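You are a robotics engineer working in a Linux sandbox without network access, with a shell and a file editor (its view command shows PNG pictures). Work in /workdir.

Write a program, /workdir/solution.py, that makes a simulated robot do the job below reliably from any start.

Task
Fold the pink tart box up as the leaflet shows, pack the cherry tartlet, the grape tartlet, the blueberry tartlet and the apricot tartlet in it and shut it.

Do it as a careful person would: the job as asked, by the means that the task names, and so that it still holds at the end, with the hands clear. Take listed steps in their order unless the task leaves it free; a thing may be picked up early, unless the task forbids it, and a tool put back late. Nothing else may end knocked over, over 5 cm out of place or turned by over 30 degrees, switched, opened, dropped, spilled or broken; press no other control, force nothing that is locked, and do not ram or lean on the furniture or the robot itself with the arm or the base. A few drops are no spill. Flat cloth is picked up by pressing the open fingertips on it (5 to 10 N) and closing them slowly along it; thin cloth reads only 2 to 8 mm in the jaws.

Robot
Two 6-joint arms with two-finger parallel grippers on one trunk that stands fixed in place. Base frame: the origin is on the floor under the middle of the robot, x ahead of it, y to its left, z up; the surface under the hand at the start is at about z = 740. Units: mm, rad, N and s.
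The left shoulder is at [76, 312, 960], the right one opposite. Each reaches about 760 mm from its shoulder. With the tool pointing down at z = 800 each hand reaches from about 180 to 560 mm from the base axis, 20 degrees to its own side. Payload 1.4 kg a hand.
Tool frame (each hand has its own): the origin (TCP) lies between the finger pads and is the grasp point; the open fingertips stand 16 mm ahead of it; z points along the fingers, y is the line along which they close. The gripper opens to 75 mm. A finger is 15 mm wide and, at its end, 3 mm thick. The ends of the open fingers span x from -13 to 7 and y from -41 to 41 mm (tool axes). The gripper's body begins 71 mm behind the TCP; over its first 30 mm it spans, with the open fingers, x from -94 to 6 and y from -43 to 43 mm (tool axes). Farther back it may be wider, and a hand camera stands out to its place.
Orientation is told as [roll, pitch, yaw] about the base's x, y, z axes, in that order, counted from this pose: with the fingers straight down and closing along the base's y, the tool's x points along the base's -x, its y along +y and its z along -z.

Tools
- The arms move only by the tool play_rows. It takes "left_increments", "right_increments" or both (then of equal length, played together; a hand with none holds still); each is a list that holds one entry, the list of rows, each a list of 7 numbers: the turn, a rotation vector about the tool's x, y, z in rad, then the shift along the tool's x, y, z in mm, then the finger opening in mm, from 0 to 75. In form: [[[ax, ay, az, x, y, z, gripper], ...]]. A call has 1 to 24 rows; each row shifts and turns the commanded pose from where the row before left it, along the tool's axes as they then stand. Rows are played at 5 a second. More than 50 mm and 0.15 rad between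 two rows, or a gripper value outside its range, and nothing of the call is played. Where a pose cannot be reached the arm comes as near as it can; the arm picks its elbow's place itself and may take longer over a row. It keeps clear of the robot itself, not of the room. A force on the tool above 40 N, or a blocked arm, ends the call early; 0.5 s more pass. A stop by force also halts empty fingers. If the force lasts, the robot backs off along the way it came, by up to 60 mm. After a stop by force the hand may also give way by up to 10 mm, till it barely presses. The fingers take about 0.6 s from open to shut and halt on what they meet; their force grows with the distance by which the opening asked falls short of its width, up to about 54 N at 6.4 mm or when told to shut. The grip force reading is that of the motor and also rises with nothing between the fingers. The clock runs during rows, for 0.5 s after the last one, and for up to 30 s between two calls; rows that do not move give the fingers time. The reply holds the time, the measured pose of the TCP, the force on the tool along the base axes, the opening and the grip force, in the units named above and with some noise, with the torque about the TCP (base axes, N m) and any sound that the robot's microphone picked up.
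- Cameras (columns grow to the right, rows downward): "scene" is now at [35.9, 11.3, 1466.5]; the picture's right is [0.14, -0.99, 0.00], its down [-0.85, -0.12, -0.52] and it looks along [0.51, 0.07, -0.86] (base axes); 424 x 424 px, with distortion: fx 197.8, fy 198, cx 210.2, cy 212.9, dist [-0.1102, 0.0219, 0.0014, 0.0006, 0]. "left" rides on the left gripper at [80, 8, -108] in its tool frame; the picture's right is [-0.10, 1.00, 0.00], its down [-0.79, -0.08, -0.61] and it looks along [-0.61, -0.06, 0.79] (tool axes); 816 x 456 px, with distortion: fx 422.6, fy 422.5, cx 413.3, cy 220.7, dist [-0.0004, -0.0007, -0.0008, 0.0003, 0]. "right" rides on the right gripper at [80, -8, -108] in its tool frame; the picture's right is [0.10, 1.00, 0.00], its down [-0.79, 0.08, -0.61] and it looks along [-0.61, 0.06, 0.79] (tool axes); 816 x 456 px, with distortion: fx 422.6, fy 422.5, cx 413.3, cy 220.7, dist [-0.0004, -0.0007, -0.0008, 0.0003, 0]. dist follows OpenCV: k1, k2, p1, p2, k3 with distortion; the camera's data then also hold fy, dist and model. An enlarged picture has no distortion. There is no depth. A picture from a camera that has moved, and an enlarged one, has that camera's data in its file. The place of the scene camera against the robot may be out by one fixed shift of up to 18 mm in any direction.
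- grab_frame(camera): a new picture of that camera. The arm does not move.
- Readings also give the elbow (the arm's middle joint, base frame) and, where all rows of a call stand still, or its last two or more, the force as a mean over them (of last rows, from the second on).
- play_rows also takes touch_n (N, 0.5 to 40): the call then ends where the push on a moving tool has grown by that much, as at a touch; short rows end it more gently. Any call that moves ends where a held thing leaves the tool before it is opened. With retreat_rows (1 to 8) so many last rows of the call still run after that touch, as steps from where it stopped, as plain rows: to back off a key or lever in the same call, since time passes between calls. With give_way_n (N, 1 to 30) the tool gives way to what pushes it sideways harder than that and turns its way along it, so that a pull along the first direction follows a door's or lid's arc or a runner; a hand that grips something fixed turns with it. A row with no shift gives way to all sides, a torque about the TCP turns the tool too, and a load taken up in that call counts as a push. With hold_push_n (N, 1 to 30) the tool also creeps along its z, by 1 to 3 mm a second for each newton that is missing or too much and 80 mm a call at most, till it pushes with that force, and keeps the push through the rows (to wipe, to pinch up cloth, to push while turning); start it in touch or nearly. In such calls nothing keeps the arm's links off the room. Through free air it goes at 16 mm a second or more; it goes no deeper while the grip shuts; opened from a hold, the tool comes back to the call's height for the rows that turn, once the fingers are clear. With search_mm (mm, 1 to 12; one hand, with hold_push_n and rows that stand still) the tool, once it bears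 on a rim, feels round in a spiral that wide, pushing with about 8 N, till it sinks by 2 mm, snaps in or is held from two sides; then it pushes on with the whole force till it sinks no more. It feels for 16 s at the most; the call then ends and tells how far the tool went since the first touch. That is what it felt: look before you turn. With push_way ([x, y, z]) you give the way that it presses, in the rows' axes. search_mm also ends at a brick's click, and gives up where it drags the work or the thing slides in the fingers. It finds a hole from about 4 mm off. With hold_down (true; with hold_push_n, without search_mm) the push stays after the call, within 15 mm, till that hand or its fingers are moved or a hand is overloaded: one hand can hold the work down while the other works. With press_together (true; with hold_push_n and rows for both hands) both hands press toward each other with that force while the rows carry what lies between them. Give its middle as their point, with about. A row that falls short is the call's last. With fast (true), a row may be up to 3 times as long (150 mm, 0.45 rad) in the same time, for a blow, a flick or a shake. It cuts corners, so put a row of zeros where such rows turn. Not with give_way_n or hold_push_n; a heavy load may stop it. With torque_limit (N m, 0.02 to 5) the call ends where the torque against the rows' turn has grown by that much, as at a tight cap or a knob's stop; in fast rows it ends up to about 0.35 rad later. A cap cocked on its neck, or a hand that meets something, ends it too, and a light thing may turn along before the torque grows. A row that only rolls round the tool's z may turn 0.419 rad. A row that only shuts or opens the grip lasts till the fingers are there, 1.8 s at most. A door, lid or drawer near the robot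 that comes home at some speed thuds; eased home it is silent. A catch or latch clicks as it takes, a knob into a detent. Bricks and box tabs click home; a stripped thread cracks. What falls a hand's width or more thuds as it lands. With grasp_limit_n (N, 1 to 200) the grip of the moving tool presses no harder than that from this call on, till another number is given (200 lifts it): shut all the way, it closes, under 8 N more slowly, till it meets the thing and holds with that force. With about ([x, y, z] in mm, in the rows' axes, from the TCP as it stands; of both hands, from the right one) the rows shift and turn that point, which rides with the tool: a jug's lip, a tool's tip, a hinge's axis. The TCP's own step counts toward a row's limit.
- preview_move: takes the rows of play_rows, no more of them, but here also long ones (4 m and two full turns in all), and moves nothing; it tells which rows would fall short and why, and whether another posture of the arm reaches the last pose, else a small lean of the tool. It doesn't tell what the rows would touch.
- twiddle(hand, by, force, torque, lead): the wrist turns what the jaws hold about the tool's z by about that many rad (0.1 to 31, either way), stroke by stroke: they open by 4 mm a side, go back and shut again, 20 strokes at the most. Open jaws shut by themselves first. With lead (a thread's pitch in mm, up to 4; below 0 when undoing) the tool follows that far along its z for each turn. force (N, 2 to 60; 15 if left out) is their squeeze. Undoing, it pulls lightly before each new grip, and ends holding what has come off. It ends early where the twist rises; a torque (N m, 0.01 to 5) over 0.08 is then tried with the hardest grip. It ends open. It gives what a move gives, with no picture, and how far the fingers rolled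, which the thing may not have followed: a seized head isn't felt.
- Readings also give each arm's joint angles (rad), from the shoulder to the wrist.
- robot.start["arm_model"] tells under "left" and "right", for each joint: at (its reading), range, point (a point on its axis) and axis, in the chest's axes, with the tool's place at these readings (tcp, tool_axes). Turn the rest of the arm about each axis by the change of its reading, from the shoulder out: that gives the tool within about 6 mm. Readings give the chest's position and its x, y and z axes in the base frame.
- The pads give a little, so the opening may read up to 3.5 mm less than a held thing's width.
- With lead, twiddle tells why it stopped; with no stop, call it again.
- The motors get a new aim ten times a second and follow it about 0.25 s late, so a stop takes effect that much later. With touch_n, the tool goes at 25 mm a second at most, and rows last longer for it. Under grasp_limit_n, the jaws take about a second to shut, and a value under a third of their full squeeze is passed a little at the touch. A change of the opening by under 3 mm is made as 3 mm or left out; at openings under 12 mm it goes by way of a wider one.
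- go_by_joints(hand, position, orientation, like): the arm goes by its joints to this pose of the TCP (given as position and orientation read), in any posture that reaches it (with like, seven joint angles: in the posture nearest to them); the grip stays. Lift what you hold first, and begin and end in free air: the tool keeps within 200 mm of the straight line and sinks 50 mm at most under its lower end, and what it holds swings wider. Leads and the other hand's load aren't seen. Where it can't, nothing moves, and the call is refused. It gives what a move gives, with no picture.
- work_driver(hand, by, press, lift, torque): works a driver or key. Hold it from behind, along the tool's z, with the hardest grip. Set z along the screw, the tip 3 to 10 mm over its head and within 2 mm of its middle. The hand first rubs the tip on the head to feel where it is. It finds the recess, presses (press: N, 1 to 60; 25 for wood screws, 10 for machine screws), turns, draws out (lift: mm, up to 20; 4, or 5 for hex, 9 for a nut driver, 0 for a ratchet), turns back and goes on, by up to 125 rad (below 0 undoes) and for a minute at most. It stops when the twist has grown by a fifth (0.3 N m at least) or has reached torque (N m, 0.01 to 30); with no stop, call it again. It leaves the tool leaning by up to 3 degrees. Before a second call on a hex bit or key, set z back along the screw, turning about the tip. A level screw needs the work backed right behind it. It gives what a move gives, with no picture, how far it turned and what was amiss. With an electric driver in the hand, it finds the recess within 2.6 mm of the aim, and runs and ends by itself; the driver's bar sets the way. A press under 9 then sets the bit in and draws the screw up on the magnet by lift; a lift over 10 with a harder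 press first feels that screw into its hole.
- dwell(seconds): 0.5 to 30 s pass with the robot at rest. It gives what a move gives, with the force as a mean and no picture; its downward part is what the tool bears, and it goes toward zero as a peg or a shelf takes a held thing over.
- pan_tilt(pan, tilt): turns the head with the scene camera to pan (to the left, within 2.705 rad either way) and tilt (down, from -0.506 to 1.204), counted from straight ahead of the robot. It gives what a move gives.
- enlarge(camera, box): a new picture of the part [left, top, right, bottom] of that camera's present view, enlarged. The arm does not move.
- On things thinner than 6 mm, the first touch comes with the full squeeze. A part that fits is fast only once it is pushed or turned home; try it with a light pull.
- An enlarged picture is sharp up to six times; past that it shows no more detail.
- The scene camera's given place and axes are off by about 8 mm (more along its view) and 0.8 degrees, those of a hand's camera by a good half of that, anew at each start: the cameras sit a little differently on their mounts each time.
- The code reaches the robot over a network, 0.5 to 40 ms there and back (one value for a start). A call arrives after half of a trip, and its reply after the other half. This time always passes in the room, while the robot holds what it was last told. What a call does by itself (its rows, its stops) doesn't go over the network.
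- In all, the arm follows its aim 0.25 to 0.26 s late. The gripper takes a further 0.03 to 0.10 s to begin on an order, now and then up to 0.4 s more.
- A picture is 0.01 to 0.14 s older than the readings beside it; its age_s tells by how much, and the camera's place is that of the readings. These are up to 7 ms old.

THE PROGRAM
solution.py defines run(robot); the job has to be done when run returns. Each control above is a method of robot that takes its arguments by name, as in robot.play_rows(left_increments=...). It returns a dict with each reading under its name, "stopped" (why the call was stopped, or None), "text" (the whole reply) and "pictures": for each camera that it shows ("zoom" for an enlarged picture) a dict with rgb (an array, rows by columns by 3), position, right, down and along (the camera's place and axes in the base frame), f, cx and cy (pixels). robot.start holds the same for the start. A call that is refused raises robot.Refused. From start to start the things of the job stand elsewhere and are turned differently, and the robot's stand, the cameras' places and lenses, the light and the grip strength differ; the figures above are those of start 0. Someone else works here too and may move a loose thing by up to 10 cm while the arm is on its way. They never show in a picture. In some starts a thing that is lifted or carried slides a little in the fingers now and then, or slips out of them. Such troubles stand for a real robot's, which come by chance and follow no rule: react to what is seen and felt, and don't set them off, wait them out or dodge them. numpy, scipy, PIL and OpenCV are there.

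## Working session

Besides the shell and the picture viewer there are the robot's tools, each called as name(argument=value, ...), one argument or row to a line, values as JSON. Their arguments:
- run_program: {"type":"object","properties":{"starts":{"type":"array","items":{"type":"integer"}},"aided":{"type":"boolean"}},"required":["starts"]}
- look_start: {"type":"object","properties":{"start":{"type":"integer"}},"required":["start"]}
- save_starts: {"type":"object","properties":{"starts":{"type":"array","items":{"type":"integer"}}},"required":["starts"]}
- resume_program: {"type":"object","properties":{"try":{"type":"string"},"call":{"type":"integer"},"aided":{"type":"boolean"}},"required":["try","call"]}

Start 0 reads:
clock: 0.0
left_position: [317.7, 529.9, 952.4]
left_orientation: [0.017, 0.0, 0.014]
left_contact_force: [-0.6, -0.4, -0.1]
left_wrist_torque: [-0.01, -0.01, -0.01]
left_opening: 74.9
left_grip_force: 0.1
left_joint angles: [-0.648, 0.408, 0.0, 1.44, 1.283, 1.585, -0.634]
left_elbow: [160.0, 375.2, 1202.0]
right_position: [313.9, -110.3, 951.2]
right_orientation: [-0.002, -0.003, 0.012]
right_contact_force: [-1.1, 0.6, -0.4]
right_wrist_torque: [0.03, 0.03, -0.02]
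right_opening: 74.9
right_grip_force: 0.0
right_joint angles: [0.571, 0.314, 0.0, 1.574, 1.251, 1.574, 0.557]
right_elbow: [145.0, -245.1, 1211.0]
chest position: [-0.0, -0.0, 960.1]
chest axes: [[1.0, -0.0004, 0.0], [0.0004, 1.0, 0.0], [0.0, 0.0, 1.0]]
head pan, tilt: [0.136, 1.026]
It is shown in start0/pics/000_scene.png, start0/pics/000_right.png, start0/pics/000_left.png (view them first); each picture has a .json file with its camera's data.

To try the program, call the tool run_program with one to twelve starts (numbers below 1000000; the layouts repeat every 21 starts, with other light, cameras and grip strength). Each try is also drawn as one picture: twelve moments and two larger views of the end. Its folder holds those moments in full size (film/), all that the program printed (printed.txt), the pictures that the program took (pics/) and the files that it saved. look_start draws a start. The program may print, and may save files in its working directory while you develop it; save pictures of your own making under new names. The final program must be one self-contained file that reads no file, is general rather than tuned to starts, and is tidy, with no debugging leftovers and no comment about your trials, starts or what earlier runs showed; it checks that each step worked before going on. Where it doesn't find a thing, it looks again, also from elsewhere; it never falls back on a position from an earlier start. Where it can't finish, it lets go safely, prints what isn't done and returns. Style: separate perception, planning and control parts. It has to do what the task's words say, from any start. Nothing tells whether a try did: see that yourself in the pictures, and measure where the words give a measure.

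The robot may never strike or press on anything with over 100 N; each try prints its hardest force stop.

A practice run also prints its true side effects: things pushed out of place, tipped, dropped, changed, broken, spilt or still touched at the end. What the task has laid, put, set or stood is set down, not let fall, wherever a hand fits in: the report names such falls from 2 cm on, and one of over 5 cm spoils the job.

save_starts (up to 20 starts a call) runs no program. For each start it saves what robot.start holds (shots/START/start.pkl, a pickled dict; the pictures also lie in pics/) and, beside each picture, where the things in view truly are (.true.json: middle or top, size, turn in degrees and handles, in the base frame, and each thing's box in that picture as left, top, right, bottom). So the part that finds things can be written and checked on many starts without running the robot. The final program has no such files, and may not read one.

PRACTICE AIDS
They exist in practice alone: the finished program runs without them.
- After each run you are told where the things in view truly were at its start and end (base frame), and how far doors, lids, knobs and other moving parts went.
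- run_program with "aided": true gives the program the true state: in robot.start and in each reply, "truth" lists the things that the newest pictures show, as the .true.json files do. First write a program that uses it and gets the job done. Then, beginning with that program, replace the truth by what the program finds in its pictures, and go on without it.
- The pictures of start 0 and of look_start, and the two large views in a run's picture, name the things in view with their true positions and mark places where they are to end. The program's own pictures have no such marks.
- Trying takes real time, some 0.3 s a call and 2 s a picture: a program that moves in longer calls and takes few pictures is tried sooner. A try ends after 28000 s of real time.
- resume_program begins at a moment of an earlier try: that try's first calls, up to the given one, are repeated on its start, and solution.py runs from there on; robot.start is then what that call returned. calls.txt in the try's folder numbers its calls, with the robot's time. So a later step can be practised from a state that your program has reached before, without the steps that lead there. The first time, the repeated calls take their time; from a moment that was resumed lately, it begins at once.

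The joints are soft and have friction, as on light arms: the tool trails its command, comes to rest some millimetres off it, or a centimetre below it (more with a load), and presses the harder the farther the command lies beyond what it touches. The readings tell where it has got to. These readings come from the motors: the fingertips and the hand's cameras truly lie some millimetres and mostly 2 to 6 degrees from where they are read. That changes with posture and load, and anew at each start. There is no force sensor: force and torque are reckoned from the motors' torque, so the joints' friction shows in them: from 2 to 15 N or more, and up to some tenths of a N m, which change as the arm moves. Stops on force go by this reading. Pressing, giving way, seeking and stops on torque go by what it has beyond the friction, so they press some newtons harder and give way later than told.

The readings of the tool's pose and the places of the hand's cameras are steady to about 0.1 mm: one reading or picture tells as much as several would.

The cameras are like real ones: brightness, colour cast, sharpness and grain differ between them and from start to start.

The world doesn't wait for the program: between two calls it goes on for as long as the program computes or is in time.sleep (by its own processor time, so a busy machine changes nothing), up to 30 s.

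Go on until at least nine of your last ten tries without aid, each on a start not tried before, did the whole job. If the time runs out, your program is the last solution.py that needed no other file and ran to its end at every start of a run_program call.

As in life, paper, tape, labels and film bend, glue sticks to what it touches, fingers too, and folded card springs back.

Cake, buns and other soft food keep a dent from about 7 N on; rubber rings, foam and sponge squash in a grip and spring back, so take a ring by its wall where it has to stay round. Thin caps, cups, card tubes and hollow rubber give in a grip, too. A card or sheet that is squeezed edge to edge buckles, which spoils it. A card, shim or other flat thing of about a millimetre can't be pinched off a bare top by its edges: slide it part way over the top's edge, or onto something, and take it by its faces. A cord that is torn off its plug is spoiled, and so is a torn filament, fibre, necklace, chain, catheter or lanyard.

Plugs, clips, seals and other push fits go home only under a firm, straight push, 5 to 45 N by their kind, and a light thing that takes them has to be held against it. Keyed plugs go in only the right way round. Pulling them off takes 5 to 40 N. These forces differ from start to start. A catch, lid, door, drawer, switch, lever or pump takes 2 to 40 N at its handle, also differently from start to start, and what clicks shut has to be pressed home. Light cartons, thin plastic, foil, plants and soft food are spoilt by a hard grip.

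```bash
cd /workdir; ls -laR . | head -50; nproc; free -g; python3 -c "import numpy, scipy, cv2, PIL; print(numpy.__version__, scipy.__version__, cv2.__version__, PIL.__version__)"; for f in start0/pics/*.json; do echo $f; cat $f; echo; done
```

```text
.:
total 16
drwxr-xr-x  4 agent agent 4096 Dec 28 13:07 .
drwxr-xr-x 22 root  root  4096 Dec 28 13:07 ..
drwxr-xr-x  2 agent agent 4096 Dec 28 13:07 pics
drwxr-xr-x  3 agent agent 4096 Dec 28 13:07 start0

./pics:
total 8
drwxr-xr-x 2 agent agent 4096 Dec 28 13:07 .
drwxr-xr-x 4 agent agent 4096 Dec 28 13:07 ..

./start0:
total 12
drwxr-xr-x 3 agent agent 4096 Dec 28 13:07 .
drwxr-xr-x 4 agent agent 4096 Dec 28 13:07 ..
drwxr-xr-x 2 agent agent 4096 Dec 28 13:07 pics

./start0/pics:
total 1364
drwxr-xr-x 2 agent agent   4096 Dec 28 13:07 .
drwxr-xr-x 3 agent agent   4096 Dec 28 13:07 ..
-rw-r--r-- 1 agent agent    275 Jan  1  1970 000_left.json
-rw-r--r-- 1 agent agent 522599 Jan  1  1970 000_left.png
-rw-r--r-- 1 agent agent    278 Jan  1  1970 000_right.json
-rw-r--r-- 1 agent agent 542488 Jan  1  1970 000_right.png
-rw-r--r-- 1 agent agent    271 Jan  1  1970 000_scene.json
-rw-r--r-- 1 agent agent 303471 Jan  1  1970 000_scene.png
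2
               total        used        free      shared  buff/cache   available
Mem:               3           0           3           0           0           3
Swap:              0           0           0
2.3.5 1.16.1 4.12.0 12.3.0
start0/pics/000_left.json
{"position": [238.6, 535.0, 1060.9], "right": [0.0854, 0.9962, 0.0167], "down": [0.788, -0.0778, 0.6108], "along": [0.6098, -0.039, -0.7916], "f": 422.6, "cx": 413.3, "cy": 220.7, "fy": 422.5, "dist": [-0.0004, -0.0007, -0.0008, 0.0003, 0], "model": "radial", "age_s": 0.051}
start0/pics/000_right.json
{"position": [233.6, -117.7, 1058.7], "right": [-0.1083, 0.9941, -0.0023], "down": [0.7838, 0.0867, 0.6149], "along": [0.6115, 0.0649, -0.7886], "f": 422.6, "cx": 413.3, "cy": 220.7, "fy": 422.5, "dist": [-0.0004, -0.0007, -0.0008, 0.0003, 0], "model": "radial", "age_s": 0.043}
start0/pics/000_scene.json
{"position": [35.9, 11.3, 1466.5], "right": [0.1354, -0.9908, 0.0], "down": [-0.8478, -0.1159, -0.5175], "along": [0.5127, 0.0701, -0.8557], "f": 197.8, "cx": 210.2, "cy": 212.9, "fy": 198.0, "dist": [-0.1102, 0.0219, 0.0014, 0.0006, 0], "model": "radial", "age_s": 0.02}
```

View /workdir/start0/pics/000_scene.png

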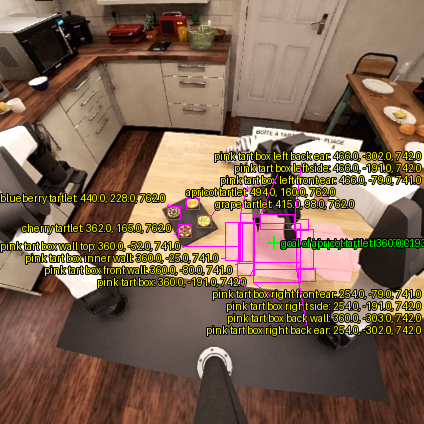

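View /workdir/start0/pics/000_right.png

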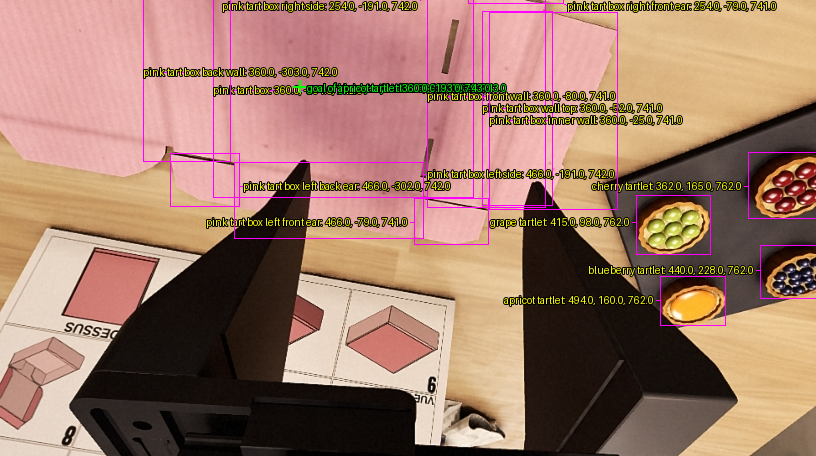

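View /workdir/start0/pics/000_left.png

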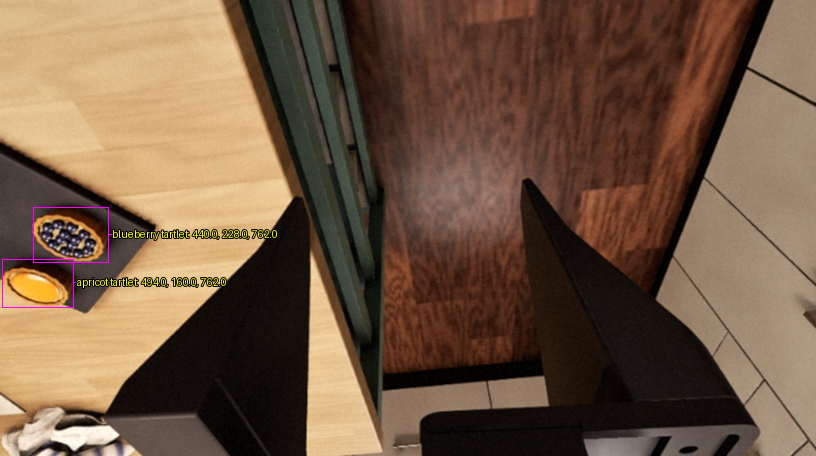

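save_starts(
  starts=[0,1,2,3,4,5,6,7,8,9,10,11,12,13,14,15,16,17,18,19],
)

```text
shots/0: start.pkl, pics/000_scene.true.json, pics/000_right.true.json, pics/000_left.true.json
shots/1: start.pkl, pics/000_scene.true.json, pics/000_right.true.json, pics/000_left.true.json
shots/2: start.pkl, pics/000_scene.true.json, pics/000_right.true.json, pics/000_left.true.json
shots/3: start.pkl, pics/000_scene.true.json, pics/000_right.true.json, pics/000_left.true.json
shots/4: start.pkl, pics/000_scene.true.json, pics/000_right.true.json, pics/000_left.true.json
shots/5: start.pkl, pics/000_scene.true.json, pics/000_right.true.json, pics/000_left.true.json
shots/6: start.pkl, pics/000_scene.true.json, pics/000_right.true.json, pics/000_left.true.json
shots/7: start.pkl, pics/000_scene.true.json, pics/000_right.true.json, pics/000_left.true.json
shots/8: start.pkl, pics/000_scene.true.json, pics/000_right.true.json, pics/000_left.true.json
shots/9: start.pkl, pics/000_scene.true.json, pics/000_right.true.json, pics/000_left.true.json
shots/10: start.pkl, pics/000_scene.true.json, pics/000_right.true.json, pics/000_left.true.json
shots/11: start.pkl, pics/000_scene.true.json, pics/000_right.true.json, pics/000_left.true.json
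shots/12: start.pkl, pics/000_scene.true.json, pics/000_right.true.json, pics/000_left.true.json
shots/13: start.pkl, pics/000_scene.true.json, pics/000_right.true.json, pics/000_left.true.json
shots/14: start.pkl, pics/000_scene.true.json, pics/000_right.true.json, pics/000_left.true.json
shots/15: start.pkl, pics/000_scene.true.json, pics/000_right.true.json, pics/000_left.true.json
shots/16: start.pkl, pics/000_scene.true.json, pics/000_right.true.json, pics/000_left.true.json
shots/17: start.pkl, pics/000_scene.true.json, pics/000_right.true.json, pics/000_left.true.json
shots/18: start.pkl, pics/000_scene.true.json, pics/000_right.true.json, pics/000_left.true.json
shots/19: start.pkl, pics/000_scene.true.json, pics/000_right.true.json, pics/000_left.true.json
```

look_start(
  start=1,
)

```text
clock: 0.0
left_position: [248.6, 481.3, 971.3]
left_orientation: [0.007, 0.002, 0.009]
left_contact_force: [0.2, 1.1, 0.3]
left_wrist_torque: [0.02, 0.03, 0.01]
left_opening: 75.0
left_grip_force: 0.0
left_joint angles: [-0.661, 0.084, 0.0, 1.773, 1.281, 1.578, -0.653]
left_elbow: [92.8, 326.0, 1223.0]
right_position: [265.4, -58.1, 993.4]
right_orientation: [-0.003, -0.003, 0.014]
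right_contact_force: [-0.3, 0.3, -0.5]
right_wrist_torque: [0.02, -0.05, 0.0]
right_opening: 75.0
right_grip_force: 0.1
right_joint angles: [0.773, 0.295, 0.0, 1.433, 1.415, 1.574, 0.759]
right_elbow: [129.1, -232.9, 1213.1]
chest position: [-0.1, -0.0, 960.0]
chest axes: [[1.0, -0.0004, 0.0], [0.0004, 1.0, 0.0], [0.0, 0.0, 1.0]]
head pan, tilt: [0.208, 1.014]
pictures: runs/002_start1/pics/000_scene.png, runs/002_start1/pics/000_right.png, runs/002_start1/pics/000_left.png
```

```bash
cd /workdir; ls shots/0 shots/0/pics; cat shots/0/pics/000_scene.true.json; echo; python3 -c "
import pickle
d=pickle.load(open('shots/0/start.pkl','rb'))
for k,v in d.items():
    if k=='pictures':
        for c,p in v.items(): print(c,{a:(b if a!='rgb' else b.shape) for a,b in p.items()})
    else: print(k,':',v)
"
```

```text
shots/0:
pics
start.pkl

shots/0/pics:
000_left.json
000_left.png
000_left.true.json
000_right.json
000_right.png
000_right.true.json
000_scene.json
000_scene.png
000_scene.true.json
{"time_s": 0.0, "things": [{"name": "pink tart box", "centre": [360.0, -191.0, 742.0], "size": [163.0, 173.0, 3.0], "yaw": 180.0, "tilt": 0, "foot_top_z": [740.0, 743.0], "box": [253, 223, 300, 269]}, {"name": "cherry tartlet", "centre": [362.0, 165.0, 762.0], "size": [54.0, 53.0, 20.0], "yaw": -51.0, "tilt": 0, "foot_top_z": [752.0, 772.0], "box": [178, 224, 191, 237]}, {"name": "pink tart box inside", "top": [360.0, -193.0, 743.0], "size": [136.0, 136.0], "yaw": 180.0}, {"name": "grape tartlet", "centre": [415.0, 98.0, 762.0], "size": [54.0, 53.0, 20.0], "yaw": -28.0, "tilt": 0, "foot_top_z": [752.0, 772.0], "box": [197, 215, 211, 227]}, {"name": "blueberry tartlet", "centre": [440.0, 228.0, 762.0], "size": [54.0, 53.0, 20.0], "yaw": -5.0, "tilt": 0, "foot_top_z": [752.0, 772.0], "box":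 [167, 206, 180, 219]}, {"name": "apricot tartlet", "centre": [494.0, 160.0, 762.0], "size": [54.0, 53.0, 20.0], "yaw": 18.0, "tilt": 0, "foot_top_z": [752.0, 772.0], "box": [186, 198, 199, 209]}, {"name": "pink tart box front wall", "centre": [360.0, -80.0, 741.0], "moves": "turns", "axis": [1.0, 0.0, 0.0], "pivot": [360.0, -105.0, 741.0], "now": 0.0, "shut_open": [90.0, 0.0], "box": [239, 222, 254, 263]}, {"name": "pink tart box right front ear", "centre": [254.0, -79.0, 741.0], "handles": [[258.0, -56.0, 741.0]], "moves": "turns", "axis": [1.0, 0.0, 0.0], "pivot": [253.0, -108.0, 741.0], "now": 0.0, "shut_open": [90.0, 0.0], "box": [237, 261, 254, 275]}, {"name": "pink tart box wall top", "centre": [360.0, -52.0, 741.0], "moves": "turns", "axis": [1.0, 0.0, 0.0], "pivot": [360.0, -56.0, 741.0], "now": -0.0, "shut_open": [90.0, 0.0], "box": [238, 222, 242, 260]}, {"name": "pink tart box right side", "centre": [254.0, -191.0, 742.0], "moves": "turns", "axis": [0.0, 1.0, 0.0], "pivot": [278.0, -191.0, 742.0], "now": -0.0, "shut_open": [90.0, 0.0], "box": [253, 262, 300, 282]}, {"name": "pink tart box inner wall", "centre": [360.0, -25.0, 741.0], "handles": [[360.0, -9.0, 741.0]], "moves": "turns", "axis": [1.0, 0.0, 0.0], "pivot": [360.0, -49.0, 741.0], "now": -0.0, "shut_open": [90.0, 0.0], "box": [225, 222, 240, 260]}, {"name": "pink tart box left front ear", "centre": [466.0, -79.0, 741.0], "handles": [[456.0, -56.0, 741.0]], "moves": "turns", "axis": [1.0, 0.0, 0.0], "pivot": [467.0, -108.0, 741.0], "now": 0.0, "shut_open": [90.0, 0.0], "box": [240, 213, 254, 223]}, {"name": "pink tart box left side", "centre": [466.0, -191.0, 742.0], "moves": "turns", "axis": [0.0, -1.0, 0.0], "pivot": [441.0, -191.0, 742.0], "now": -0.0, "shut_open": [90.0, 0.0], "box": [260, 214,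 295, 229]}, {"name": "pink tart box back wall", "centre": [360.0, -303.0, 742.0], "moves": "turns", "axis": [-1.0, 0.0, 0.0], "pivot": [360.0, -278.0, 742.0], "now": -0.0, "shut_open": [90.0, 0.0], "box": [296, 229, 313, 269]}, {"name": "pink tart box right back ear", "centre": [254.0, -302.0, 742.0], "handles": [[258.0, -323.0, 742.0]], "moves": "turns", "axis": [-1.0, 0.0, 0.0], "pivot": [253.0, -275.0, 742.0], "now": -0.0, "shut_open": [90.0, 0.0], "box": [298, 268, 315, 281]}, {"name": "pink tart box left back ear", "centre": [466.0, -302.0, 742.0], "handles": [[456.0, -323.0, 742.0]], "moves": "turns", "axis": [-1.0, 0.0, 0.0], "pivot": [467.0, -275.0, 742.0], "now": -0.0, "shut_open": [90.0, 0.0], "box": [294, 219, 308, 230]}]}
stopped : None
text : clock: 0.0
left_position: [317.7, 529.9, 952.4]
left_orientation: [0.017, 0.0, 0.014]
left_contact_force: [-0.6, -0.4, -0.1]
left_wrist_torque: [-0.01, -0.01, -0.01]
left_opening: 74.9
left_grip_force: 0.1
left_joint angles: [-0.648, 0.408, 0.0, 1.44, 1.283, 1.585, -0.634]
left_elbow: [160.0, 375.2, 1202.0]
right_position: [313.9, -110.3, 951.2]
right_orientation: [-0.002, -0.003, 0.012]
right_contact_force: [-1.1, 0.6, -0.4]
right_wrist_torque: [0.03, 0.03, -0.02]
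right_opening: 74.9
right_grip_force: 0.0
right_joint angles: [0.571, 0.314, 0.0, 1.574, 1.251, 1.574, 0.557]
right_elbow: [145.0, -245.1, 1211.0]
chest position: [-0.0, -0.0, 960.1]
chest axes: [[1.0, -0.0004, 0.0], [0.0004, 1.0, 0.0], [0.0, 0.0, 1.0]]
head pan, tilt: [0.136, 1.026]
clock : 0.0
left_position : [317.7, 529.9, 952.4]
left_orientation : [0.017, 0.0, 0.014]
left_contact_force : [-0.6, -0.4, -0.1]
left_wrist_torque : [-0.01, -0.01, -0.01]
left_opening : 74.9
left_grip_force : 0.1
left_joint angles : [-0.648, 0.408, 0.0, 1.44, 1.283, 1.585, -0.634]
left_elbow : [160.0, 375.2, 1202.0]
right_position : [313.9, -110.3, 951.2]
right_orientation : [-0.002, -0.003, 0.012]
right_contact_force : [-1.1, 0.6, -0.4]
right_wrist_torque : [0.03, 0.03, -0.02]
right_opening : 74.9
right_grip_force : 0.0
right_joint angles : [0.571, 0.314, 0.0, 1.574, 1.251, 1.574, 0.557]
right_elbow : [145.0, -245.1, 1211.0]
chest position : [-0.0, -0.0, 960.1]
chest axes : [[1.0, -0.0004, 0.0], [0.0004, 1.0, 0.0], [0.0, 0.0, 1.0]]
head pan, tilt : [0.136, 1.026]
scene {'position': array([  35.9,   11.3, 1466.5]), 'right': array([ 0.1354, -0.9908,  0.    ]), 'down': array([-0.8478, -0.1159, -0.5175]), 'along': array([ 0.5127,  0.0701, -0.8557]), 'f': 197.8, 'cx': 210.2, 'cy': 212.9, 'fy': 198.0, 'dist': array([-0.1102,  0.0219,  0.0014,  0.0006,  0.    ]), 'model': 'radial', 'age_s': 0.02, 'rgb': (424, 424, 3)}
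right {'position': array([ 233.6, -117.7, 1058.7]), 'right': array([-0.1083,  0.9941, -0.0023]), 'down': array([0.7838, 0.0867, 0.6149]), 'along': array([ 0.6115,  0.0649, -0.7886]), 'f': 422.6, 'cx': 413.3, 'cy': 220.7, 'fy': 422.5, 'dist': array([-0.0004, -0.0007, -0.0008,  0.0003,  0.    ]), 'model': 'radial', 'age_s': 0.043, 'rgb': (456, 816, 3)}
left {'position': array([ 238.6,  535. , 1060.9]), 'right': array([0.0854, 0.9962, 0.0167]), 'down': array([ 0.788 , -0.0778,  0.6108]), 'along': array([ 0.6098, -0.039 , -0.7916]), 'f': 422.6, 'cx': 413.3, 'cy': 220.7, 'fy': 422.5, 'dist': array([-0.0004, -0.0007, -0.0008,  0.0003,  0.    ]), 'model': 'radial', 'age_s': 0.051, 'rgb': (456, 816, 3)}
arm_model : {'left': {'at': [-0.64717, 0.40841, 0.0, 1.44059, 1.28229, 1.58406, -0.63338], 'range': [[-2.58309, 3.01942], [-1.53589, 2.05949], [0.0, 0.0], [0.03491, 3.05433], [-1.53589, 1.53589], [0.03491, 3.10669], [-2.05949, 2.05949]], 'point': [[60.0, 300.0, -40.9], [76.0, 312.0, 0.0], [76.0, 312.0, 0.0], [159.6, 375.3, 242.3], [360.7, 527.3, 232.7], [392.8, 551.6, 159.1], [361.3, 528.3, 123.4]], 'axis': [[0.0, 0.0, -1.0], [-0.603, 0.7977, 0.0], [0.0, 0.0, 0.0], [-0.603, 0.7977, 0.0], [-0.603, 0.7977, 0.0], [0.7977, 0.603, 0.0103], [-0.0002, -0.0168, 0.9999]], 'slides': [False, False, False, False, False, False, False], 'tcp': [317.3, 529.9, -7.6], 'tool_axes': [[-0.9999, -0.0139, -0.0004], [-0.0139, 0.9998, 0.0168], [0.0002, 0.0168, -0.9999]]}, 'right': {'at': [0.57002, 0.31364, 0.0, 1.57429, 1.25105, 1.57446, 0.55711], 'range': [[-2.58309, 3.01942], [-1.53589, 2.05949], [0.0, 0.0], [0.03491, 3.05433], [-1.53589, 1.53589], [0.03491, 3.10669], [-2.05949, 2.05949]], 'point': [[60.0, -300.0, -40.9], [76.8, -289.2, 0.0], [76.8, -289.2, 0.0], [145.4, -245.2, 251.1], [357.1, -109.5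, 231.7], [390.6, -88.1, 157.8], [357.5, -109.5, 122.4]], 'axis': [[0.0, 0.0, 1.0], [-0.5396, 0.8419, 0.0], [0.0, 0.0, 0.0], [-0.5396, 0.8419, 0.0], [-0.5396, 0.8419, 0.0], [-0.8419, -0.5396, -0.0026], [0.0042, -0.0017, -1.0]], 'slides': [False, False, False, False, False, False, False], 'tcp': [314.0, -110.3, -8.8], 'tool_axes': [[-0.9999, -0.0129, -0.0042], [-0.0128, 0.9999, -0.0018], [0.0042, -0.0017, -1.0]]}}
```

```bash
cd /workdir; mkdir -p tmp; python3 -c "
import pickle, numpy as np
from PIL import Image
ims=[pickle.load(open(f'shots/{i}/start.pkl','rb'))['pictures']['scene']['rgb'] for i in range(20)]
for k in range(2):
    rows=[np.hstack(ims[k*12+r*4:k*12+r*4+4]) for r in range(3) if k*12+r*4<20]
    Image.fromarray(np.vstack(rows)).save(f'tmp/scenes{k}.png')
"
```

```text
(no output)
```

View /workdir/tmp/scenes0.png

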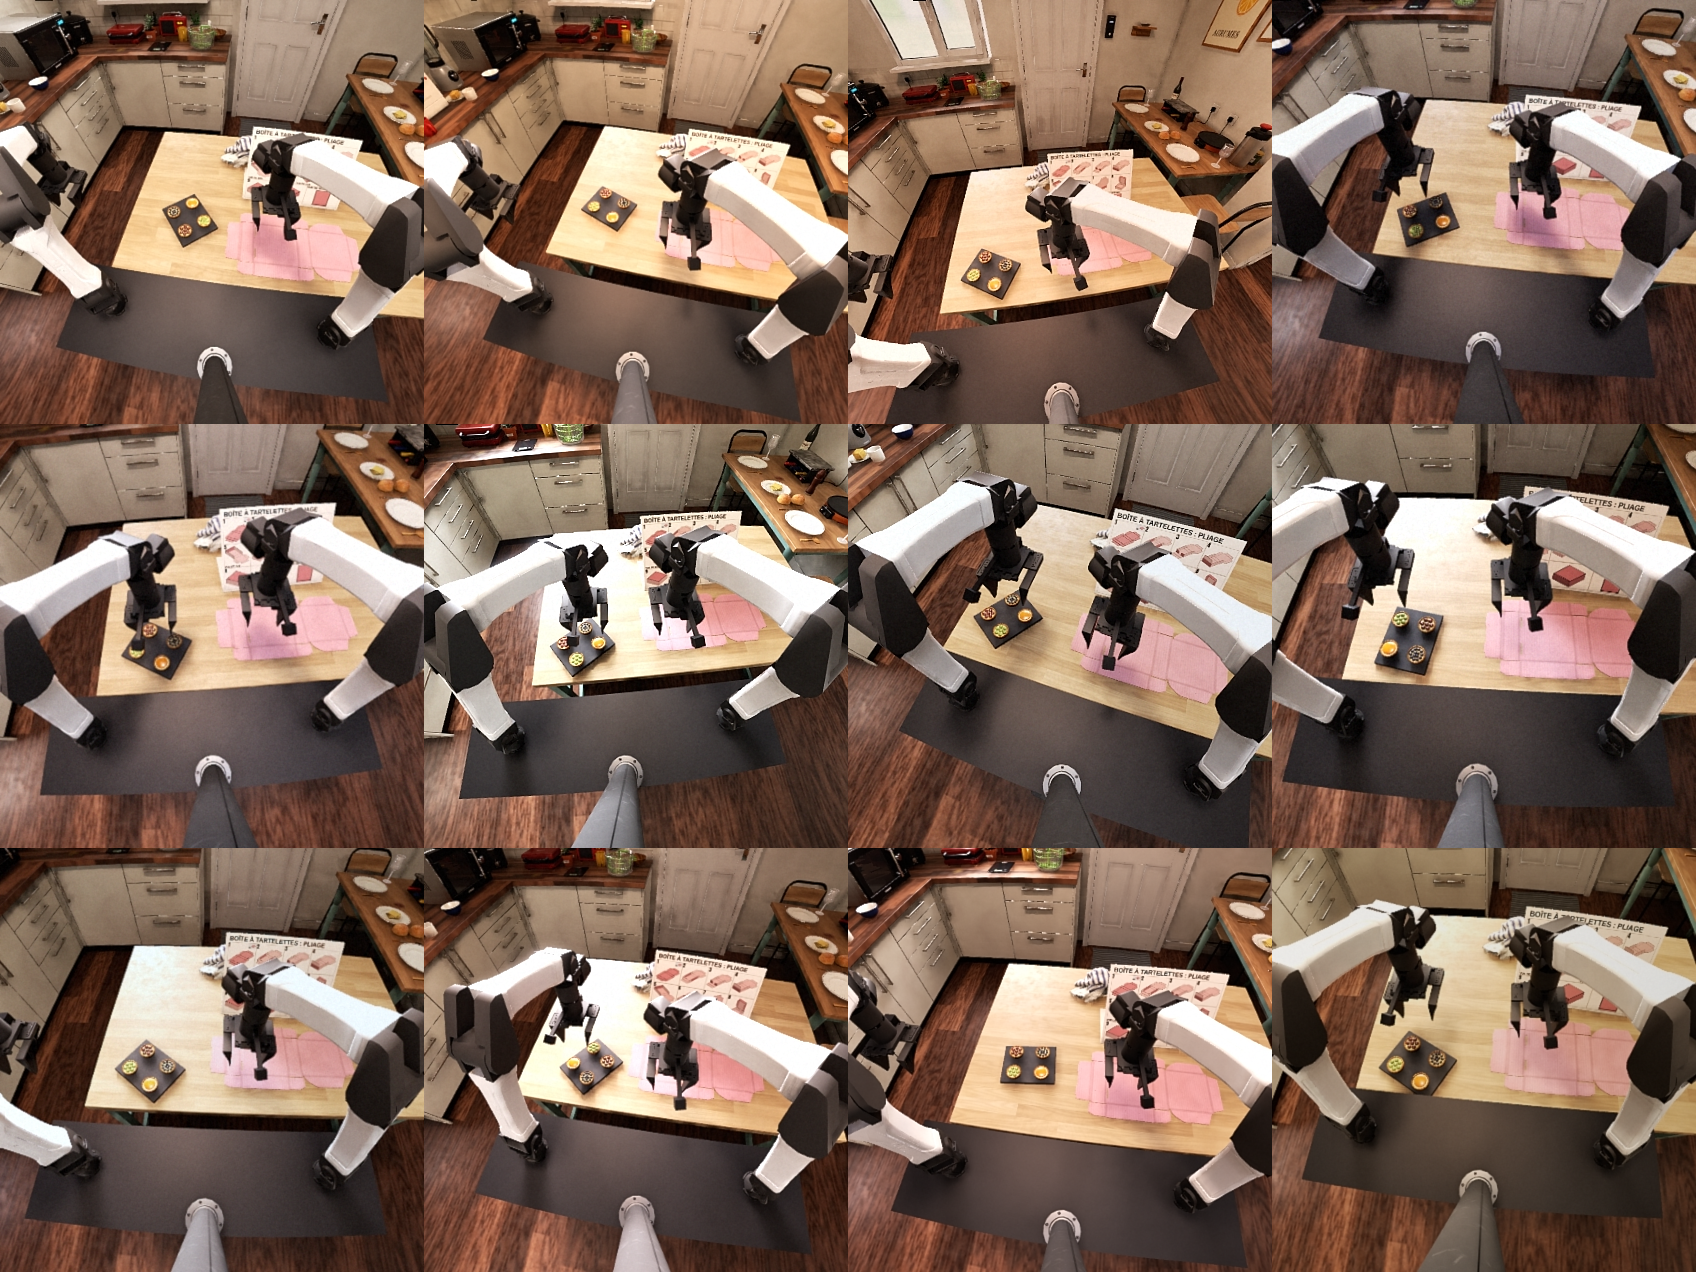

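```bash
cd /workdir; python3 -c "
import json,pickle
names=set()
for i in range(20):
    T={}
    for c in ['scene','left','right']:
        for t in json.load(open(f'shots/{i}/pics/000_{c}.true.json'))['things']: T[t['name']]=t
    names|=set(T)
    b=T.get('pink tart box')
    d=pickle.load(open(f'shots/{i}/start.pkl','rb'))
    print(i,b['centre'],b['yaw'],b['size'],[ (n[:2],T[n]['centre']) for n in T if 'tartlet' in n], d['left_position'],d['right_position'],d['head pan, tilt'])
print(names)
for i in range(20):
    for c in ['scene','left','right']:
        for t in json.load(open(f'shots/{i}/pics/000_{c}.true.json'))['things']:
            if 'lid' in t['name'] or 'flap' in t['name'] or 'tab' in t['name']: print(i,t)
" | cut -c1-330 | head -70
```

```text
0 [360.0, -191.0, 742.0] 180.0 [163.0, 173.0, 3.0] [('ch', [362.0, 165.0, 762.0]), ('gr', [415.0, 98.0, 762.0]), ('bl', [440.0, 228.0, 762.0]), ('ap', [494.0, 160.0, 762.0])] [317.7, 529.9, 952.4] [313.9, -110.3, 951.2] [0.136, 1.026]
1 [460.0, -191.0, 742.0] 180.0 [163.0, 173.0, 3.0] [('ch', [558.0, 253.0, 762.0]), ('gr', [478.0, 283.0, 762.0]), ('bl', [523.0, 160.0, 762.0]), ('ap', [442.0, 190.0, 762.0])] [248.6, 481.3, 971.3] [265.4, -58.1, 993.4] [0.208, 1.014]
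2 [460.0, -191.0, 742.0] 180.0 [163.0, 173.0, 3.0] [('ch', [446.0, 250.0, 762.0]), ('gr', [370.0, 292.0, 762.0]), ('bl', [398.0, 163.0, 762.0]), ('ap', [323.0, 204.0, 762.0])] [244.4, 485.0, 973.2] [266.6, -60.0, 987.9] [-0.145, 0.881]
3 [410.0, -191.0, 742.0] 180.0 [163.0, 173.0, 3.0] [('ch', [357.0, 312.0, 762.0]), ('gr', [281.0, 271.0, 762.0]), ('bl', [405.0, 224.0, 762.0]), ('ap', [329.0, 183.0, 762.0])] [316.7, 235.8, 974.6] [320.1, -87.0, 951.4] [0.103, 1.101]
4 [410.0, -241.0, 742.0] 180.0 [163.0, 173.0, 3.0] [('ch', [407.0, 191.0, 762.0]), ('gr', [332.0, 232.0, 762.0]), ('bl', [359.0, 103.0, 762.0]), ('ap', [284.0, 145.0, 762.0])] [306.3, 127.8, 950.8] [296.3, -151.2, 982.2] [-0.072, 1.119]
5 [460.0, -291.0, 742.0] 180.0 [163.0, 173.0, 3.0] [('ch', [388.0, 201.0, 762.0]), ('gr', [318.0, 150.0, 762.0]), ('bl', [446.0, 119.0, 762.0]), ('ap', [376.0, 69.0, 762.0])] [326.6, 75.8, 951.1] [288.5, -166.0, 981.9] [-0.103, 1.077]
6 [410.0, -92.0, 742.0] -180.0 [163.0, 173.0, 3.0] [('ch', [359.0, 411.0, 762.0]), ('gr', [311.0, 340.0, 762.0]), ('bl', [442.0, 356.0, 762.0]), ('ap', [394.0, 284.0, 762.0])] [302.0, 257.5, 1009.5] [268.9, 1.5, 951.8] [0.316, 1.091]
7 [360.0, -191.0, 742.0] 180.0 [163.0, 173.0, 3.0] [('ch', [369.0, 180.0, 762.0]), ('gr', [383.0, 265.0, 762.0]), ('bl', [270.0, 197.0, 762.0]), ('ap', [285.0, 282.0, 762.0])] [323.3, 228.7, 970.4] [323.9, -75.6, 951.5] [0.061, 1.15]
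8 [460.0, -191.0, 742.0] 180.0 [163.0, 173.0, 3.0] [('ch', [449.0, 229.0, 762.0]), ('gr', [380.0, 280.0, 762.0]), ('bl', [390.0, 149.0, 762.0]), ('ap', [321.0, 200.0, 762.0])] [247.3, 481.9, 993.9] [319.4, -93.4, 951.2] [0.031, 1.093]
9 [460.0, -91.0, 742.0] 180.0 [163.0, 173.0, 3.0] [('ch', [421.0, 183.0, 762.0]), ('gr', [473.0, 251.0, 762.0]), ('bl', [342.0, 244.0, 762.0]), ('ap', [394.0, 312.0, 762.0])] [376.9, 253.9, 951.0] [268.4, -38.7, 951.1] [0.159, 1.056]
10 [410.0, -191.0, 742.0] 180.0 [163.0, 173.0, 3.0] [('ch', [483.0, 240.0, 762.0]), ('gr', [397.0, 231.0, 762.0]), ('bl', [493.0, 140.0, 762.0]), ('ap', [407.0, 131.0, 762.0])] [254.4, 475.2, 999.0] [307.0, -125.1, 951.1] [0.126, 1.035]
11 [360.0, -191.0, 742.0] 180.0 [163.0, 173.0, 3.0] [('ch', [347.0, 256.0, 762.0]), ('gr', [270.0, 295.0, 762.0]), ('bl', [301.0, 167.0, 762.0]), ('ap', [225.0, 206.0, 762.0])] [345.3, 193.9, 951.0] [317.1, -98.9, 951.6] [0.103, 1.183]
12 [510.0, -142.0, 742.0] 180.0 [163.0, 173.0, 3.0] [('ch', [628.0, 162.0, 762.0]), ('gr', [619.0, 248.0, 762.0]), ('bl', [528.0, 151.0, 762.0]), ('ap', [519.0, 237.0, 762.0])] [248.1, 482.6, 1012.4] [254.0, -91.6, 1001.4] [0.216, 1.037]
13 [510.0, -142.0, 742.0] 180.0 [163.0, 173.0, 3.0] [('ch', [547.0, 182.0, 762.0]), ('gr', [532.0, 267.0, 762.0]), ('bl', [448.0, 164.0, 762.0]), ('ap', [433.0, 249.0, 762.0])] [295.2, 555.7, 952.5] [265.0, -51.2, 951.5] [0.178, 1.201]
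14 [410.0, -241.0, 742.0] 180.0 [163.0, 173.0, 3.0] [('ch', [373.0, 181.0, 762.0]), ('gr', [290.0, 205.0, 762.0]), ('bl', [345.0, 85.0, 762.0]), ('ap', [262.0, 109.0, 762.0])] [322.7, 86.0, 951.5] [337.2, -205.3, 950.4] [-0.003, 1.147]
15 [510.0, -192.0, 742.0] 180.0 [163.0, 173.0, 3.0] [('ch', [494.0, 230.0, 762.0]), ('gr', [421.0, 276.0, 762.0]), ('bl', [440.0, 146.0, 762.0]), ('ap', [367.0, 192.0, 762.0])] [342.5, 197.8, 950.6] [319.9, -89.8, 951.1] [0.044, 1.042]
16 [510.0, -142.0, 742.0] 180.0 [163.0, 173.0, 3.0] [('ch', [506.0, 201.0, 762.0]), ('gr', [493.0, 286.0, 762.0]), ('bl', [408.0, 186.0, 762.0]), ('ap', [394.0, 271.0, 762.0])] [323.4, 227.3, 974.5] [263.4, -55.1, 951.4] [0.059, 1.026]
17 [460.0, -191.0, 742.0] 180.0 [163.0, 173.0, 3.0] [('ch', [458.0, 164.0, 762.0]), ('gr', [452.0, 249.0, 762.0]), ('bl', [358.0, 157.0, 762.0]), ('ap', [352.0, 242.0, 762.0])] [250.5, 479.2, 980.0] [307.9, -122.3, 983.0] [0.12, 0.867]
18 [460.0, -141.0, 742.0] 180.0 [163.0, 173.0, 3.0] [('ch', [408.0, 332.0, 762.0]), ('gr', [399.0, 246.0, 762.0]), ('bl', [507.0, 321.0, 762.0]), ('ap', [498.0, 236.0, 762.0])] [321.5, 232.1, 1000.6] [325.4, -75.6, 951.0] [0.077, 1.045]
19 [460.0, -191.0, 742.0] 180.0 [163.0, 173.0, 3.0] [('ch', [291.0, 106.0, 762.0]), ('gr', [374.0, 82.0, 762.0]), ('bl', [320.0, 202.0, 762.0]), ('ap', [403.0, 177.0, 762.0])] [311.3, 116.4, 977.9] [309.7, -117.7, 951.2] [0.052, 1.101]
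{'pink tart box right front ear', 'pink tart box inner wall', 'pink tart box right side', 'grape tartlet', 'pink tart box right lid wing', 'blueberry tartlet', 'cherry tartlet', 'pink tart box', 'apricot tartlet', 'pink tart box back wall', 'pink tart box right back ear', 'pink tart box inside', 'pink tart box left back ear', 'p
1 {'name': 'pink tart box right lid wing', 'centre': [364.0, -412.0, 741.0], 'handles': [[350.0, -423.0, 741.0]], 'moves': 'turns', 'axis': [0.0, 1.0, 0.0], 'pivot': [383.0, -409.0, 741.0], 'now': 0.0, 'shut_open': [90.0, 0.0], 'box': [311, 255, 346, 273]}
1 {'name': 'pink tart box right lid wing', 'centre': [364.0, -412.0, 741.0], 'handles': [[350.0, -423.0, 741.0]], 'moves': 'turns', 'axis': [0.0, 1.0, 0.0], 'pivot': [383.0, -409.0, 741.0], 'now': 0.0, 'shut_open': [90.0, 0.0]}
1 {'name': 'pink tart box right lid wing', 'centre': [364.0, -412.0, 741.0], 'handles': [[350.0, -423.0, 741.0]], 'moves': 'turns', 'axis': [0.0, 1.0, 0.0], 'pivot': [383.0, -409.0, 741.0], 'now': 0.0, 'shut_open': [90.0, 0.0], 'box': [-15, 44, 133, 113]}
8 {'name': 'pink tart box right lid wing', 'centre': [364.0, -412.0, 741.0], 'handles': [[350.0, -423.0, 741.0]], 'moves': 'turns', 'axis': [0.0, 1.0, 0.0], 'pivot': [383.0, -409.0, 741.0], 'now': 0.0, 'shut_open': [90.0, 0.0], 'box': [305, 228, 344, 241]}
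8 {'name': 'pink tart box right lid wing', 'centre': [364.0, -412.0, 741.0], 'handles': [[350.0, -423.0, 741.0]], 'moves': 'turns', 'axis': [0.0, 1.0, 0.0], 'pivot': [383.0, -409.0, 741.0], 'now': 0.0, 'shut_open': [90.0, 0.0]}
8 {'name': 'pink tart box right lid wing', 'centre': [364.0, -412.0, 741.0], 'handles': [[350.0, -423.0, 741.0]], 'moves': 'turns', 'axis': [0.0, 1.0, 0.0], 'pivot': [383.0, -409.0, 741.0], 'now': 0.0, 'shut_open': [90.0, 0.0], 'box': [-15, 29, 89, 93]}
9 {'name': 'pink tart box right lid wing', 'centre': [364.0, -312.0, 741.0], 'handles': [[350.0, -323.0, 741.0]], 'moves': 'turns', 'axis': [0.0, 1.0, 0.0], 'pivot': [383.0, -309.0, 741.0], 'now': 0.0, 'shut_open': [90.0, 0.0], 'box': [290, 239, 329, 256]}
9 {'name': 'pink tart box right lid wing', 'centre': [364.0, -312.0, 741.0], 'handles': [[350.0, -323.0, 741.0]], 'moves': 'turns', 'axis': [0.0, 1.0, 0.0], 'pivot': [383.0, -309.0, 741.0], 'now': 0.0, 'shut_open': [90.0, 0.0]}
9 {'name': 'pink tart box right lid wing', 'centre': [364.0, -312.0, 741.0], 'handles': [[350.0, -323.0, 741.0]], 'moves': 'turns', 'axis': [0.0, 1.0, 0.0], 'pivot': [383.0, -309.0, 741.0], 'now': 0.0, 'shut_open': [90.0, 0.0], 'box': [-15, 84, 163, 153]}
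12 {'name': 'pink tart box right lid wing', 'centre': [414.0, -362.0, 741.0], 'handles': [[400.0, -373.0, 741.0]], 'moves': 'turns', 'axis': [0.0, 1.0, 0.0], 'pivot': [433.0, -359.0, 741.0], 'now': 0.0, 'shut_open': [90.0, 0.0], 'box': [315, 234, 352, 251]}
12 {'name': 'pink tart box right lid wing', 'centre': [414.0, -362.0, 741.0], 'handles': [[400.0, -373.0, 741.0]], 'moves': 'turns', 'axis': [0.0, 1.0, 0.0], 'pivot': [433.0, -359.0, 741.0], 'now': 0.0, 'shut_open': [90.0, 0.0]}
12 {'name': 'pink tart box right lid wing', 'centre': [414.0, -362.0, 741.0], 'handles': [[400.0, -373.0, 741.0]], 'moves': 'turns', 'axis': [0.0, 1.0, 0.0], 'pivot': [433.0, -359.0, 741.0], 'now': 0.0, 'shut_open': [90.0, 0.0], 'box': [99, 164, 240, 199]}
13 {'name': 'pink tart box right lid wing', 'centre': [414.0, -362.0, 741.0], 'handles': [[400.0, -373.0, 741.0]], 'moves': 'turns', 'axis': [0.0, 1.0, 0.0], 'pivot': [433.0, -359.0, 741.0], 'now': 0.0, 'shut_open': [90.0, 0.0], 'box': [290, 199, 322, 212]}
13 {'name': 'pink tart box right lid wing', 'centre': [414.0, -362.0, 741.0], 'handles': [[400.0, -373.0, 741.0]], 'moves': 'turns', 'axis': [0.0, 1.0, 0.0], 'pivot': [433.0, -359.0, 741.0], 'now': 0.0, 'shut_open': [90.0, 0.0]}
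13 {'name': 'pink tart box right lid wing', 'centre': [414.0, -362.0, 741.0], 'handles': [[400.0, -373.0, 741.0]], 'moves': 'turns', 'axis': [0.0, 1.0, 0.0], 'pivot': [433.0, -359.0, 741.0], 'now': 0.0, 'shut_open': [90.0, 0.0], 'box': [-15, 142, 112, 191]}
16 {'name': 'pink tart box right lid wing', 'centre': [414.0, -362.0, 741.0], 'handles': [[400.0, -373.0, 741.0]], 'moves': 'turns', 'axis': [0.0, 1.0, 0.0], 'pivot': [433.0, -359.0, 741.0], 'now': 0.0, 'shut_open': [90.0, 0.0], 'box': [291, 219, 328, 231]}
16 {'name': 'pink tart box right lid wing', 'centre': [414.0, -362.0, 741.0], 'handles': [[400.0, -373.0, 741.0]], 'moves': 'turns', 'axis': [0.0, 1.0, 0.0], 'pivot': [433.0, -359.0, 741.0], 'now': 0.0, 'shut_open': [90.0, 0.0]}
16 {'name': 'pink tart box right lid wing', 'centre': [414.0, -362.0, 741.0], 'handles': [[400.0, -373.0, 741.0]], 'moves': 'turns', 'axis': [0.0, 1.0, 0.0], 'pivot': [433.0, -359.0, 741.0], 'now': 0.0, 'shut_open': [90.0, 0.0], 'box': [-15, 127, 153, 190]}
17 {'name': 'pink tart box right lid wing', 'centre': [364.0, -412.0, 741.0], 'handles': [[350.0, -423.0, 741.0]], 'moves': 'turns', 'axis': [0.0, 1.0, 0.0], 'pivot': [383.0, -409.0, 741.0], 'now': 0.0, 'shut_open': [90.0, 0.0], 'box': [303, 280, 341, 297]}
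17 {'name': 'pink tart box right lid wing', 'centre': [364.0, -412.0, 741.0], 'handles': [[350.0, -423.0, 741.0]], 'moves': 'turns', 'axis': [0.0, 1.0, 0.0], 'pivot': [383.0, -409.0, 741.0], 'now': 0.0, 'shut_open': [90.0, 0.0]}
17 {'name': 'pink tart box right lid wing', 'centre': [364.0, -412.0, 741.0], 'handles': [[350.0, -423.0, 741.0]], 'moves': 'turns', 'axis': [0.0, 1.0, 0.0], 'pivot': [383.0, -409.0, 741.0], 'now': 0.0, 'shut_open': [90.0, 0.0], 'box': [0, 27, 180, 98]}
```

```bash
cd /workdir; cat > solution.py <<'EOF'
import numpy as np, json, pickle
from scipy.spatial.transform import Rotation as Rot
R0=np.diag([-1.,1,-1])
def rpy2R(o): return Rot.from_euler('xyz',o).as_matrix()@R0
def run(robot):
    s=robot.start
    print([m for m in dir(robot) if not m.startswith('_')])
    import inspect
    for m in dir(robot):
        if not m.startswith('_') and callable(getattr(robot,m)):
            try: print(m, inspect.signature(getattr(robot,m)))
            except Exception as e: print(m,e)
    r=robot.go_by_joints(hand='right',position=[150,-600,1000],orientation=[0,0,-0.8])
    print(r['text'])
    r=robot.pan_tilt(pan=-0.3,tilt=0.95)
    print(r['text'])
    r=robot.grab_frame(camera='scene')
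    print(r['text'])
    print(json.dumps(r.get('truth')))
    for box in ([150,90,300,240],[150,110,225,185],[205,110,280,185],[150,150,225,225],[205,150,280,225],[130,190,330,340]):
        r=robot.enlarge(camera='scene',box=box)
        print(r['text'], r['pictures']['zoom']['rgb'].shape, r.keys())
EOF
```

```text
(no output)
```

run_program(
  starts=[0],
  aided=true,
)

```text
start 0: the program ran to its end; ended at 3 s after 9 calls; force stops 0; side effects: none; picture: runs/003_start0/film.png
truly, at the start (base frame, mm): pink tart box middle [360.0, -191.0, 742.0], turned 180.0 degrees; cherry tartlet middle [362.0, 165.0, 762.0], turned -51.0 degrees; pink tart box inside top [360.0, -193.0, 743.0], turned 180.0 degrees; grape tartlet middle [415.0, 98.0, 762.0], turned -28.0 degrees; blueberry tartlet middle [440.0, 228.0, 762.0], turned -5.0 degrees; apricot tartlet middle [494.0, 160.0, 762.0], turned 18.0 degrees; pink tart box front wall middle [360.0, -80.0, 741.0], turned to 0.0 degrees (shut 90.0, open 0.0); pink tart box right front ear middle [254.0, -79.0, 741.0], turned to 0.0 degrees (shut 90.0, open 0.0); pink tart box wall top middle [360.0, -52.0, 741.0], turned to -0.0 degrees (shut 90.0, open 0.0); pink tart box right side middle [254.0, -191.0, 742.0], turned to -0.0 degrees (shut 90.0, open 0.0); pink tart box inner wall middle [360.0, -25.0, 741.0], turned to -0.0 degrees (shut 90.0, open 0.0); pink tart box left front ear middle [466.0, -79.0, 741.0], turned to 0.0 degrees (shut 90.0, open 0.0); pink tart box left side middle [466.0, -191.0, 742.0], turned to -0.0 degrees (shut 90.0, open 0.0); pink tart box back wall middle [360.0, -303.0, 742.0], turned to -0.0 degrees (shut 90.0, open 0.0); pink tart box right back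 ear middle [254.0, -302.0, 742.0], turned to -0.0 degrees (shut 90.0, open 0.0); pink tart box left back ear middle [466.0, -302.0, 742.0], turned to -0.0 degrees (shut 90.0, open 0.0)
truly, at the end (base frame, mm): pink tart box middle [360.0, -191.0, 742.0], turned 180.0 degrees; cherry tartlet middle [362.0, 165.0, 762.0], turned -51.0 degrees; pink tart box inside top [360.0, -193.0, 743.0], turned 180.0 degrees; grape tartlet middle [415.0, 98.0, 762.0], turned -28.0 degrees; blueberry tartlet middle [440.0, 228.0, 762.0], turned -5.0 degrees; apricot tartlet middle [494.0, 160.0, 762.0], turned 18.0 degrees; pink tart box right lid wing middle [264.0, -412.0, 741.0], turned to 0.0 degrees (shut 90.0, open 0.0); pink tart box lid flap middle [360.0, -510.0, 741.0], turned to 0.0 degrees (shut 90.0, open 0.0); pink tart box lid middle [360.0, -409.0, 741.0], turned to 0.0 degrees (shut 90.0, open 0.0); pink tart box right back ear middle [254.0, -302.0, 742.0], turned to -0.0 degrees (shut 90.0, open 0.0); pink tart box left lid wing middle [456.0, -412.0, 741.0], turned to 0.0 degrees (shut 90.0, open 0.0); pink tart box back wall middle [360.0, -303.0, 742.0], turned to -0.0 degrees (shut 90.0, open 0.0); pastry board middle [428.0, 163.0, 746.0], turned -51.0 degrees
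truly, parts that move: pink tart box front wall turns from 90 (shut) to 0 (open) degrees: 0 at the start, 0 to 0 on the way, 0 at the end; pink tart box right front ear turns from 90 (shut) to 0 (open) degrees: 0 at the start, 0 to 0 on the way, 0 at the end; pink tart box wall top turns from 90 (shut) to 0 (open) degrees: -0 at the start, -0 to -0 on the way, -0 at the end; pink tart box right side turns from 90 (shut) to 0 (open) degrees: -0 at the start, -0 to -0 on the way, -0 at the end; pink tart box inner wall turns from 90 (shut) to 0 (open) degrees: -0 at the start, -0 to -0 on the way, -0 at the end; pink tart box left front ear turns from 90 (shut) to 0 (open) degrees: 0 at the start, 0 to 0 on the way, 0 at the end; pink tart box left side turns from 90 (shut) to 0 (open) degrees: -0 at the start, -0 to -0 on the way, -0 at the end; pink tart box back wall turns from 90 (shut) to 0 (open) degrees: -0 at the start, -0 to -0 on the way, -0 at the end
, "centre": [494.0, 160.0, 762.0], "size": [54.0, 53.0, 20.0], "yaw": 18.0, "tilt": 0, "foot_top_z": [752.0, 772.0]}, {"name": "pink tart box right lid wing", "centre": [264.0, -412.0, 741.0], "handles": [[250.0, -423.0, 741.0]], "moves": "turns", "axis": [0.0, 1.0, 0.0], "pivot": [283.0, -409.0, 741.0], "now": 0.0, "shut_open": [90.0, 0.0]}, {"name": "pink tart box lid flap", "centre": [360.0, -510.0, 741.0], "handles": [[360.0, -523.0, 741.0]], "moves": "turns", "axis": [-1.0, 0.0, 0.0], "pivot": [360.0, -490.0, 741.0], "now": 0.0, "shut_open": [90.0, 0.0]}, {"name": "pink tart box lid", "centre": [360.0, -409.0, 741.0], "moves": "turns", "axis": [-1.0, 0.0, 0.0], "pivot": [360.0, -327.0, 741.0], "now": 0.0, "shut_open": [90.0, 0.0]}, {"name": "pink tart box right back ear", "centre": [254.0, -302.0, 742.0], "handles":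 [[258.0, -323.0, 742.0]], "moves": "turns", "axis": [-1.0, 0.0, 0.0], "pivot": [253.0, -275.0, 742.0], "now": -0.0, "shut_open": [90.0, 0.0]}, {"name": "pink tart box left lid wing", "centre": [456.0, -412.0, 741.0], "handles": [[470.0, -423.0, 741.0]], "moves": "turns", "axis": [0.0, -1.0, 0.0], "pivot": [437.0, -409.0, 741.0], "now": 0.0, "shut_open": [90.0, 0.0]}, {"name": "pink tart box back wall", "centre": [360.0, -303.0, 742.0], "moves": "turns", "axis": [-1.0, 0.0, 0.0], "pivot": [360.0, -278.0, 742.0], "now": -0.0, "shut_open": [90.0, 0.0]}, {"name": "pastry board", "centre": [428.0, 163.0, 746.0], "size": [160.0, 200.0, 12.0], "yaw": -51.0, "tilt": 0, "foot_top_z": [740.0, 752.0]}]
2.65 times; it has an f, cx and cy of its own (424, 424, 3) dict_keys(['stopped', 'text', '2.65 times; it has an f, cx and cy of its own', 'truth', 'pictures'])
5.33 times; it has an f, cx and cy of its own (424, 424, 3) dict_keys(['stopped', 'text', '5.33 times; it has an f, cx and cy of its own', 'truth', 'pictures'])
5.31 times; it has an f, cx and cy of its own (424, 424, 3) dict_keys(['stopped', 'text', '5.31 times; it has an f, cx and cy of its own', 'truth', 'pictures'])
5.54 times; it has an f, cx and cy of its own (424, 424, 3) dict_keys(['stopped', 'text', '5.54 times; it has an f, cx and cy of its own', 'truth', 'pictures'])
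5.52 times; it has an f, cx and cy of its own (424, 424, 3) dict_keys(['stopped', 'text', '5.52 times; it has an f, cx and cy of its own', 'truth', 'pictures'])
1.97 times; it has an f, cx and cy of its own (424, 424, 3) dict_keys(['stopped', 'text', '1.97 times; it has an f, cx and cy of its own', 'truth', 'pictures'])
```

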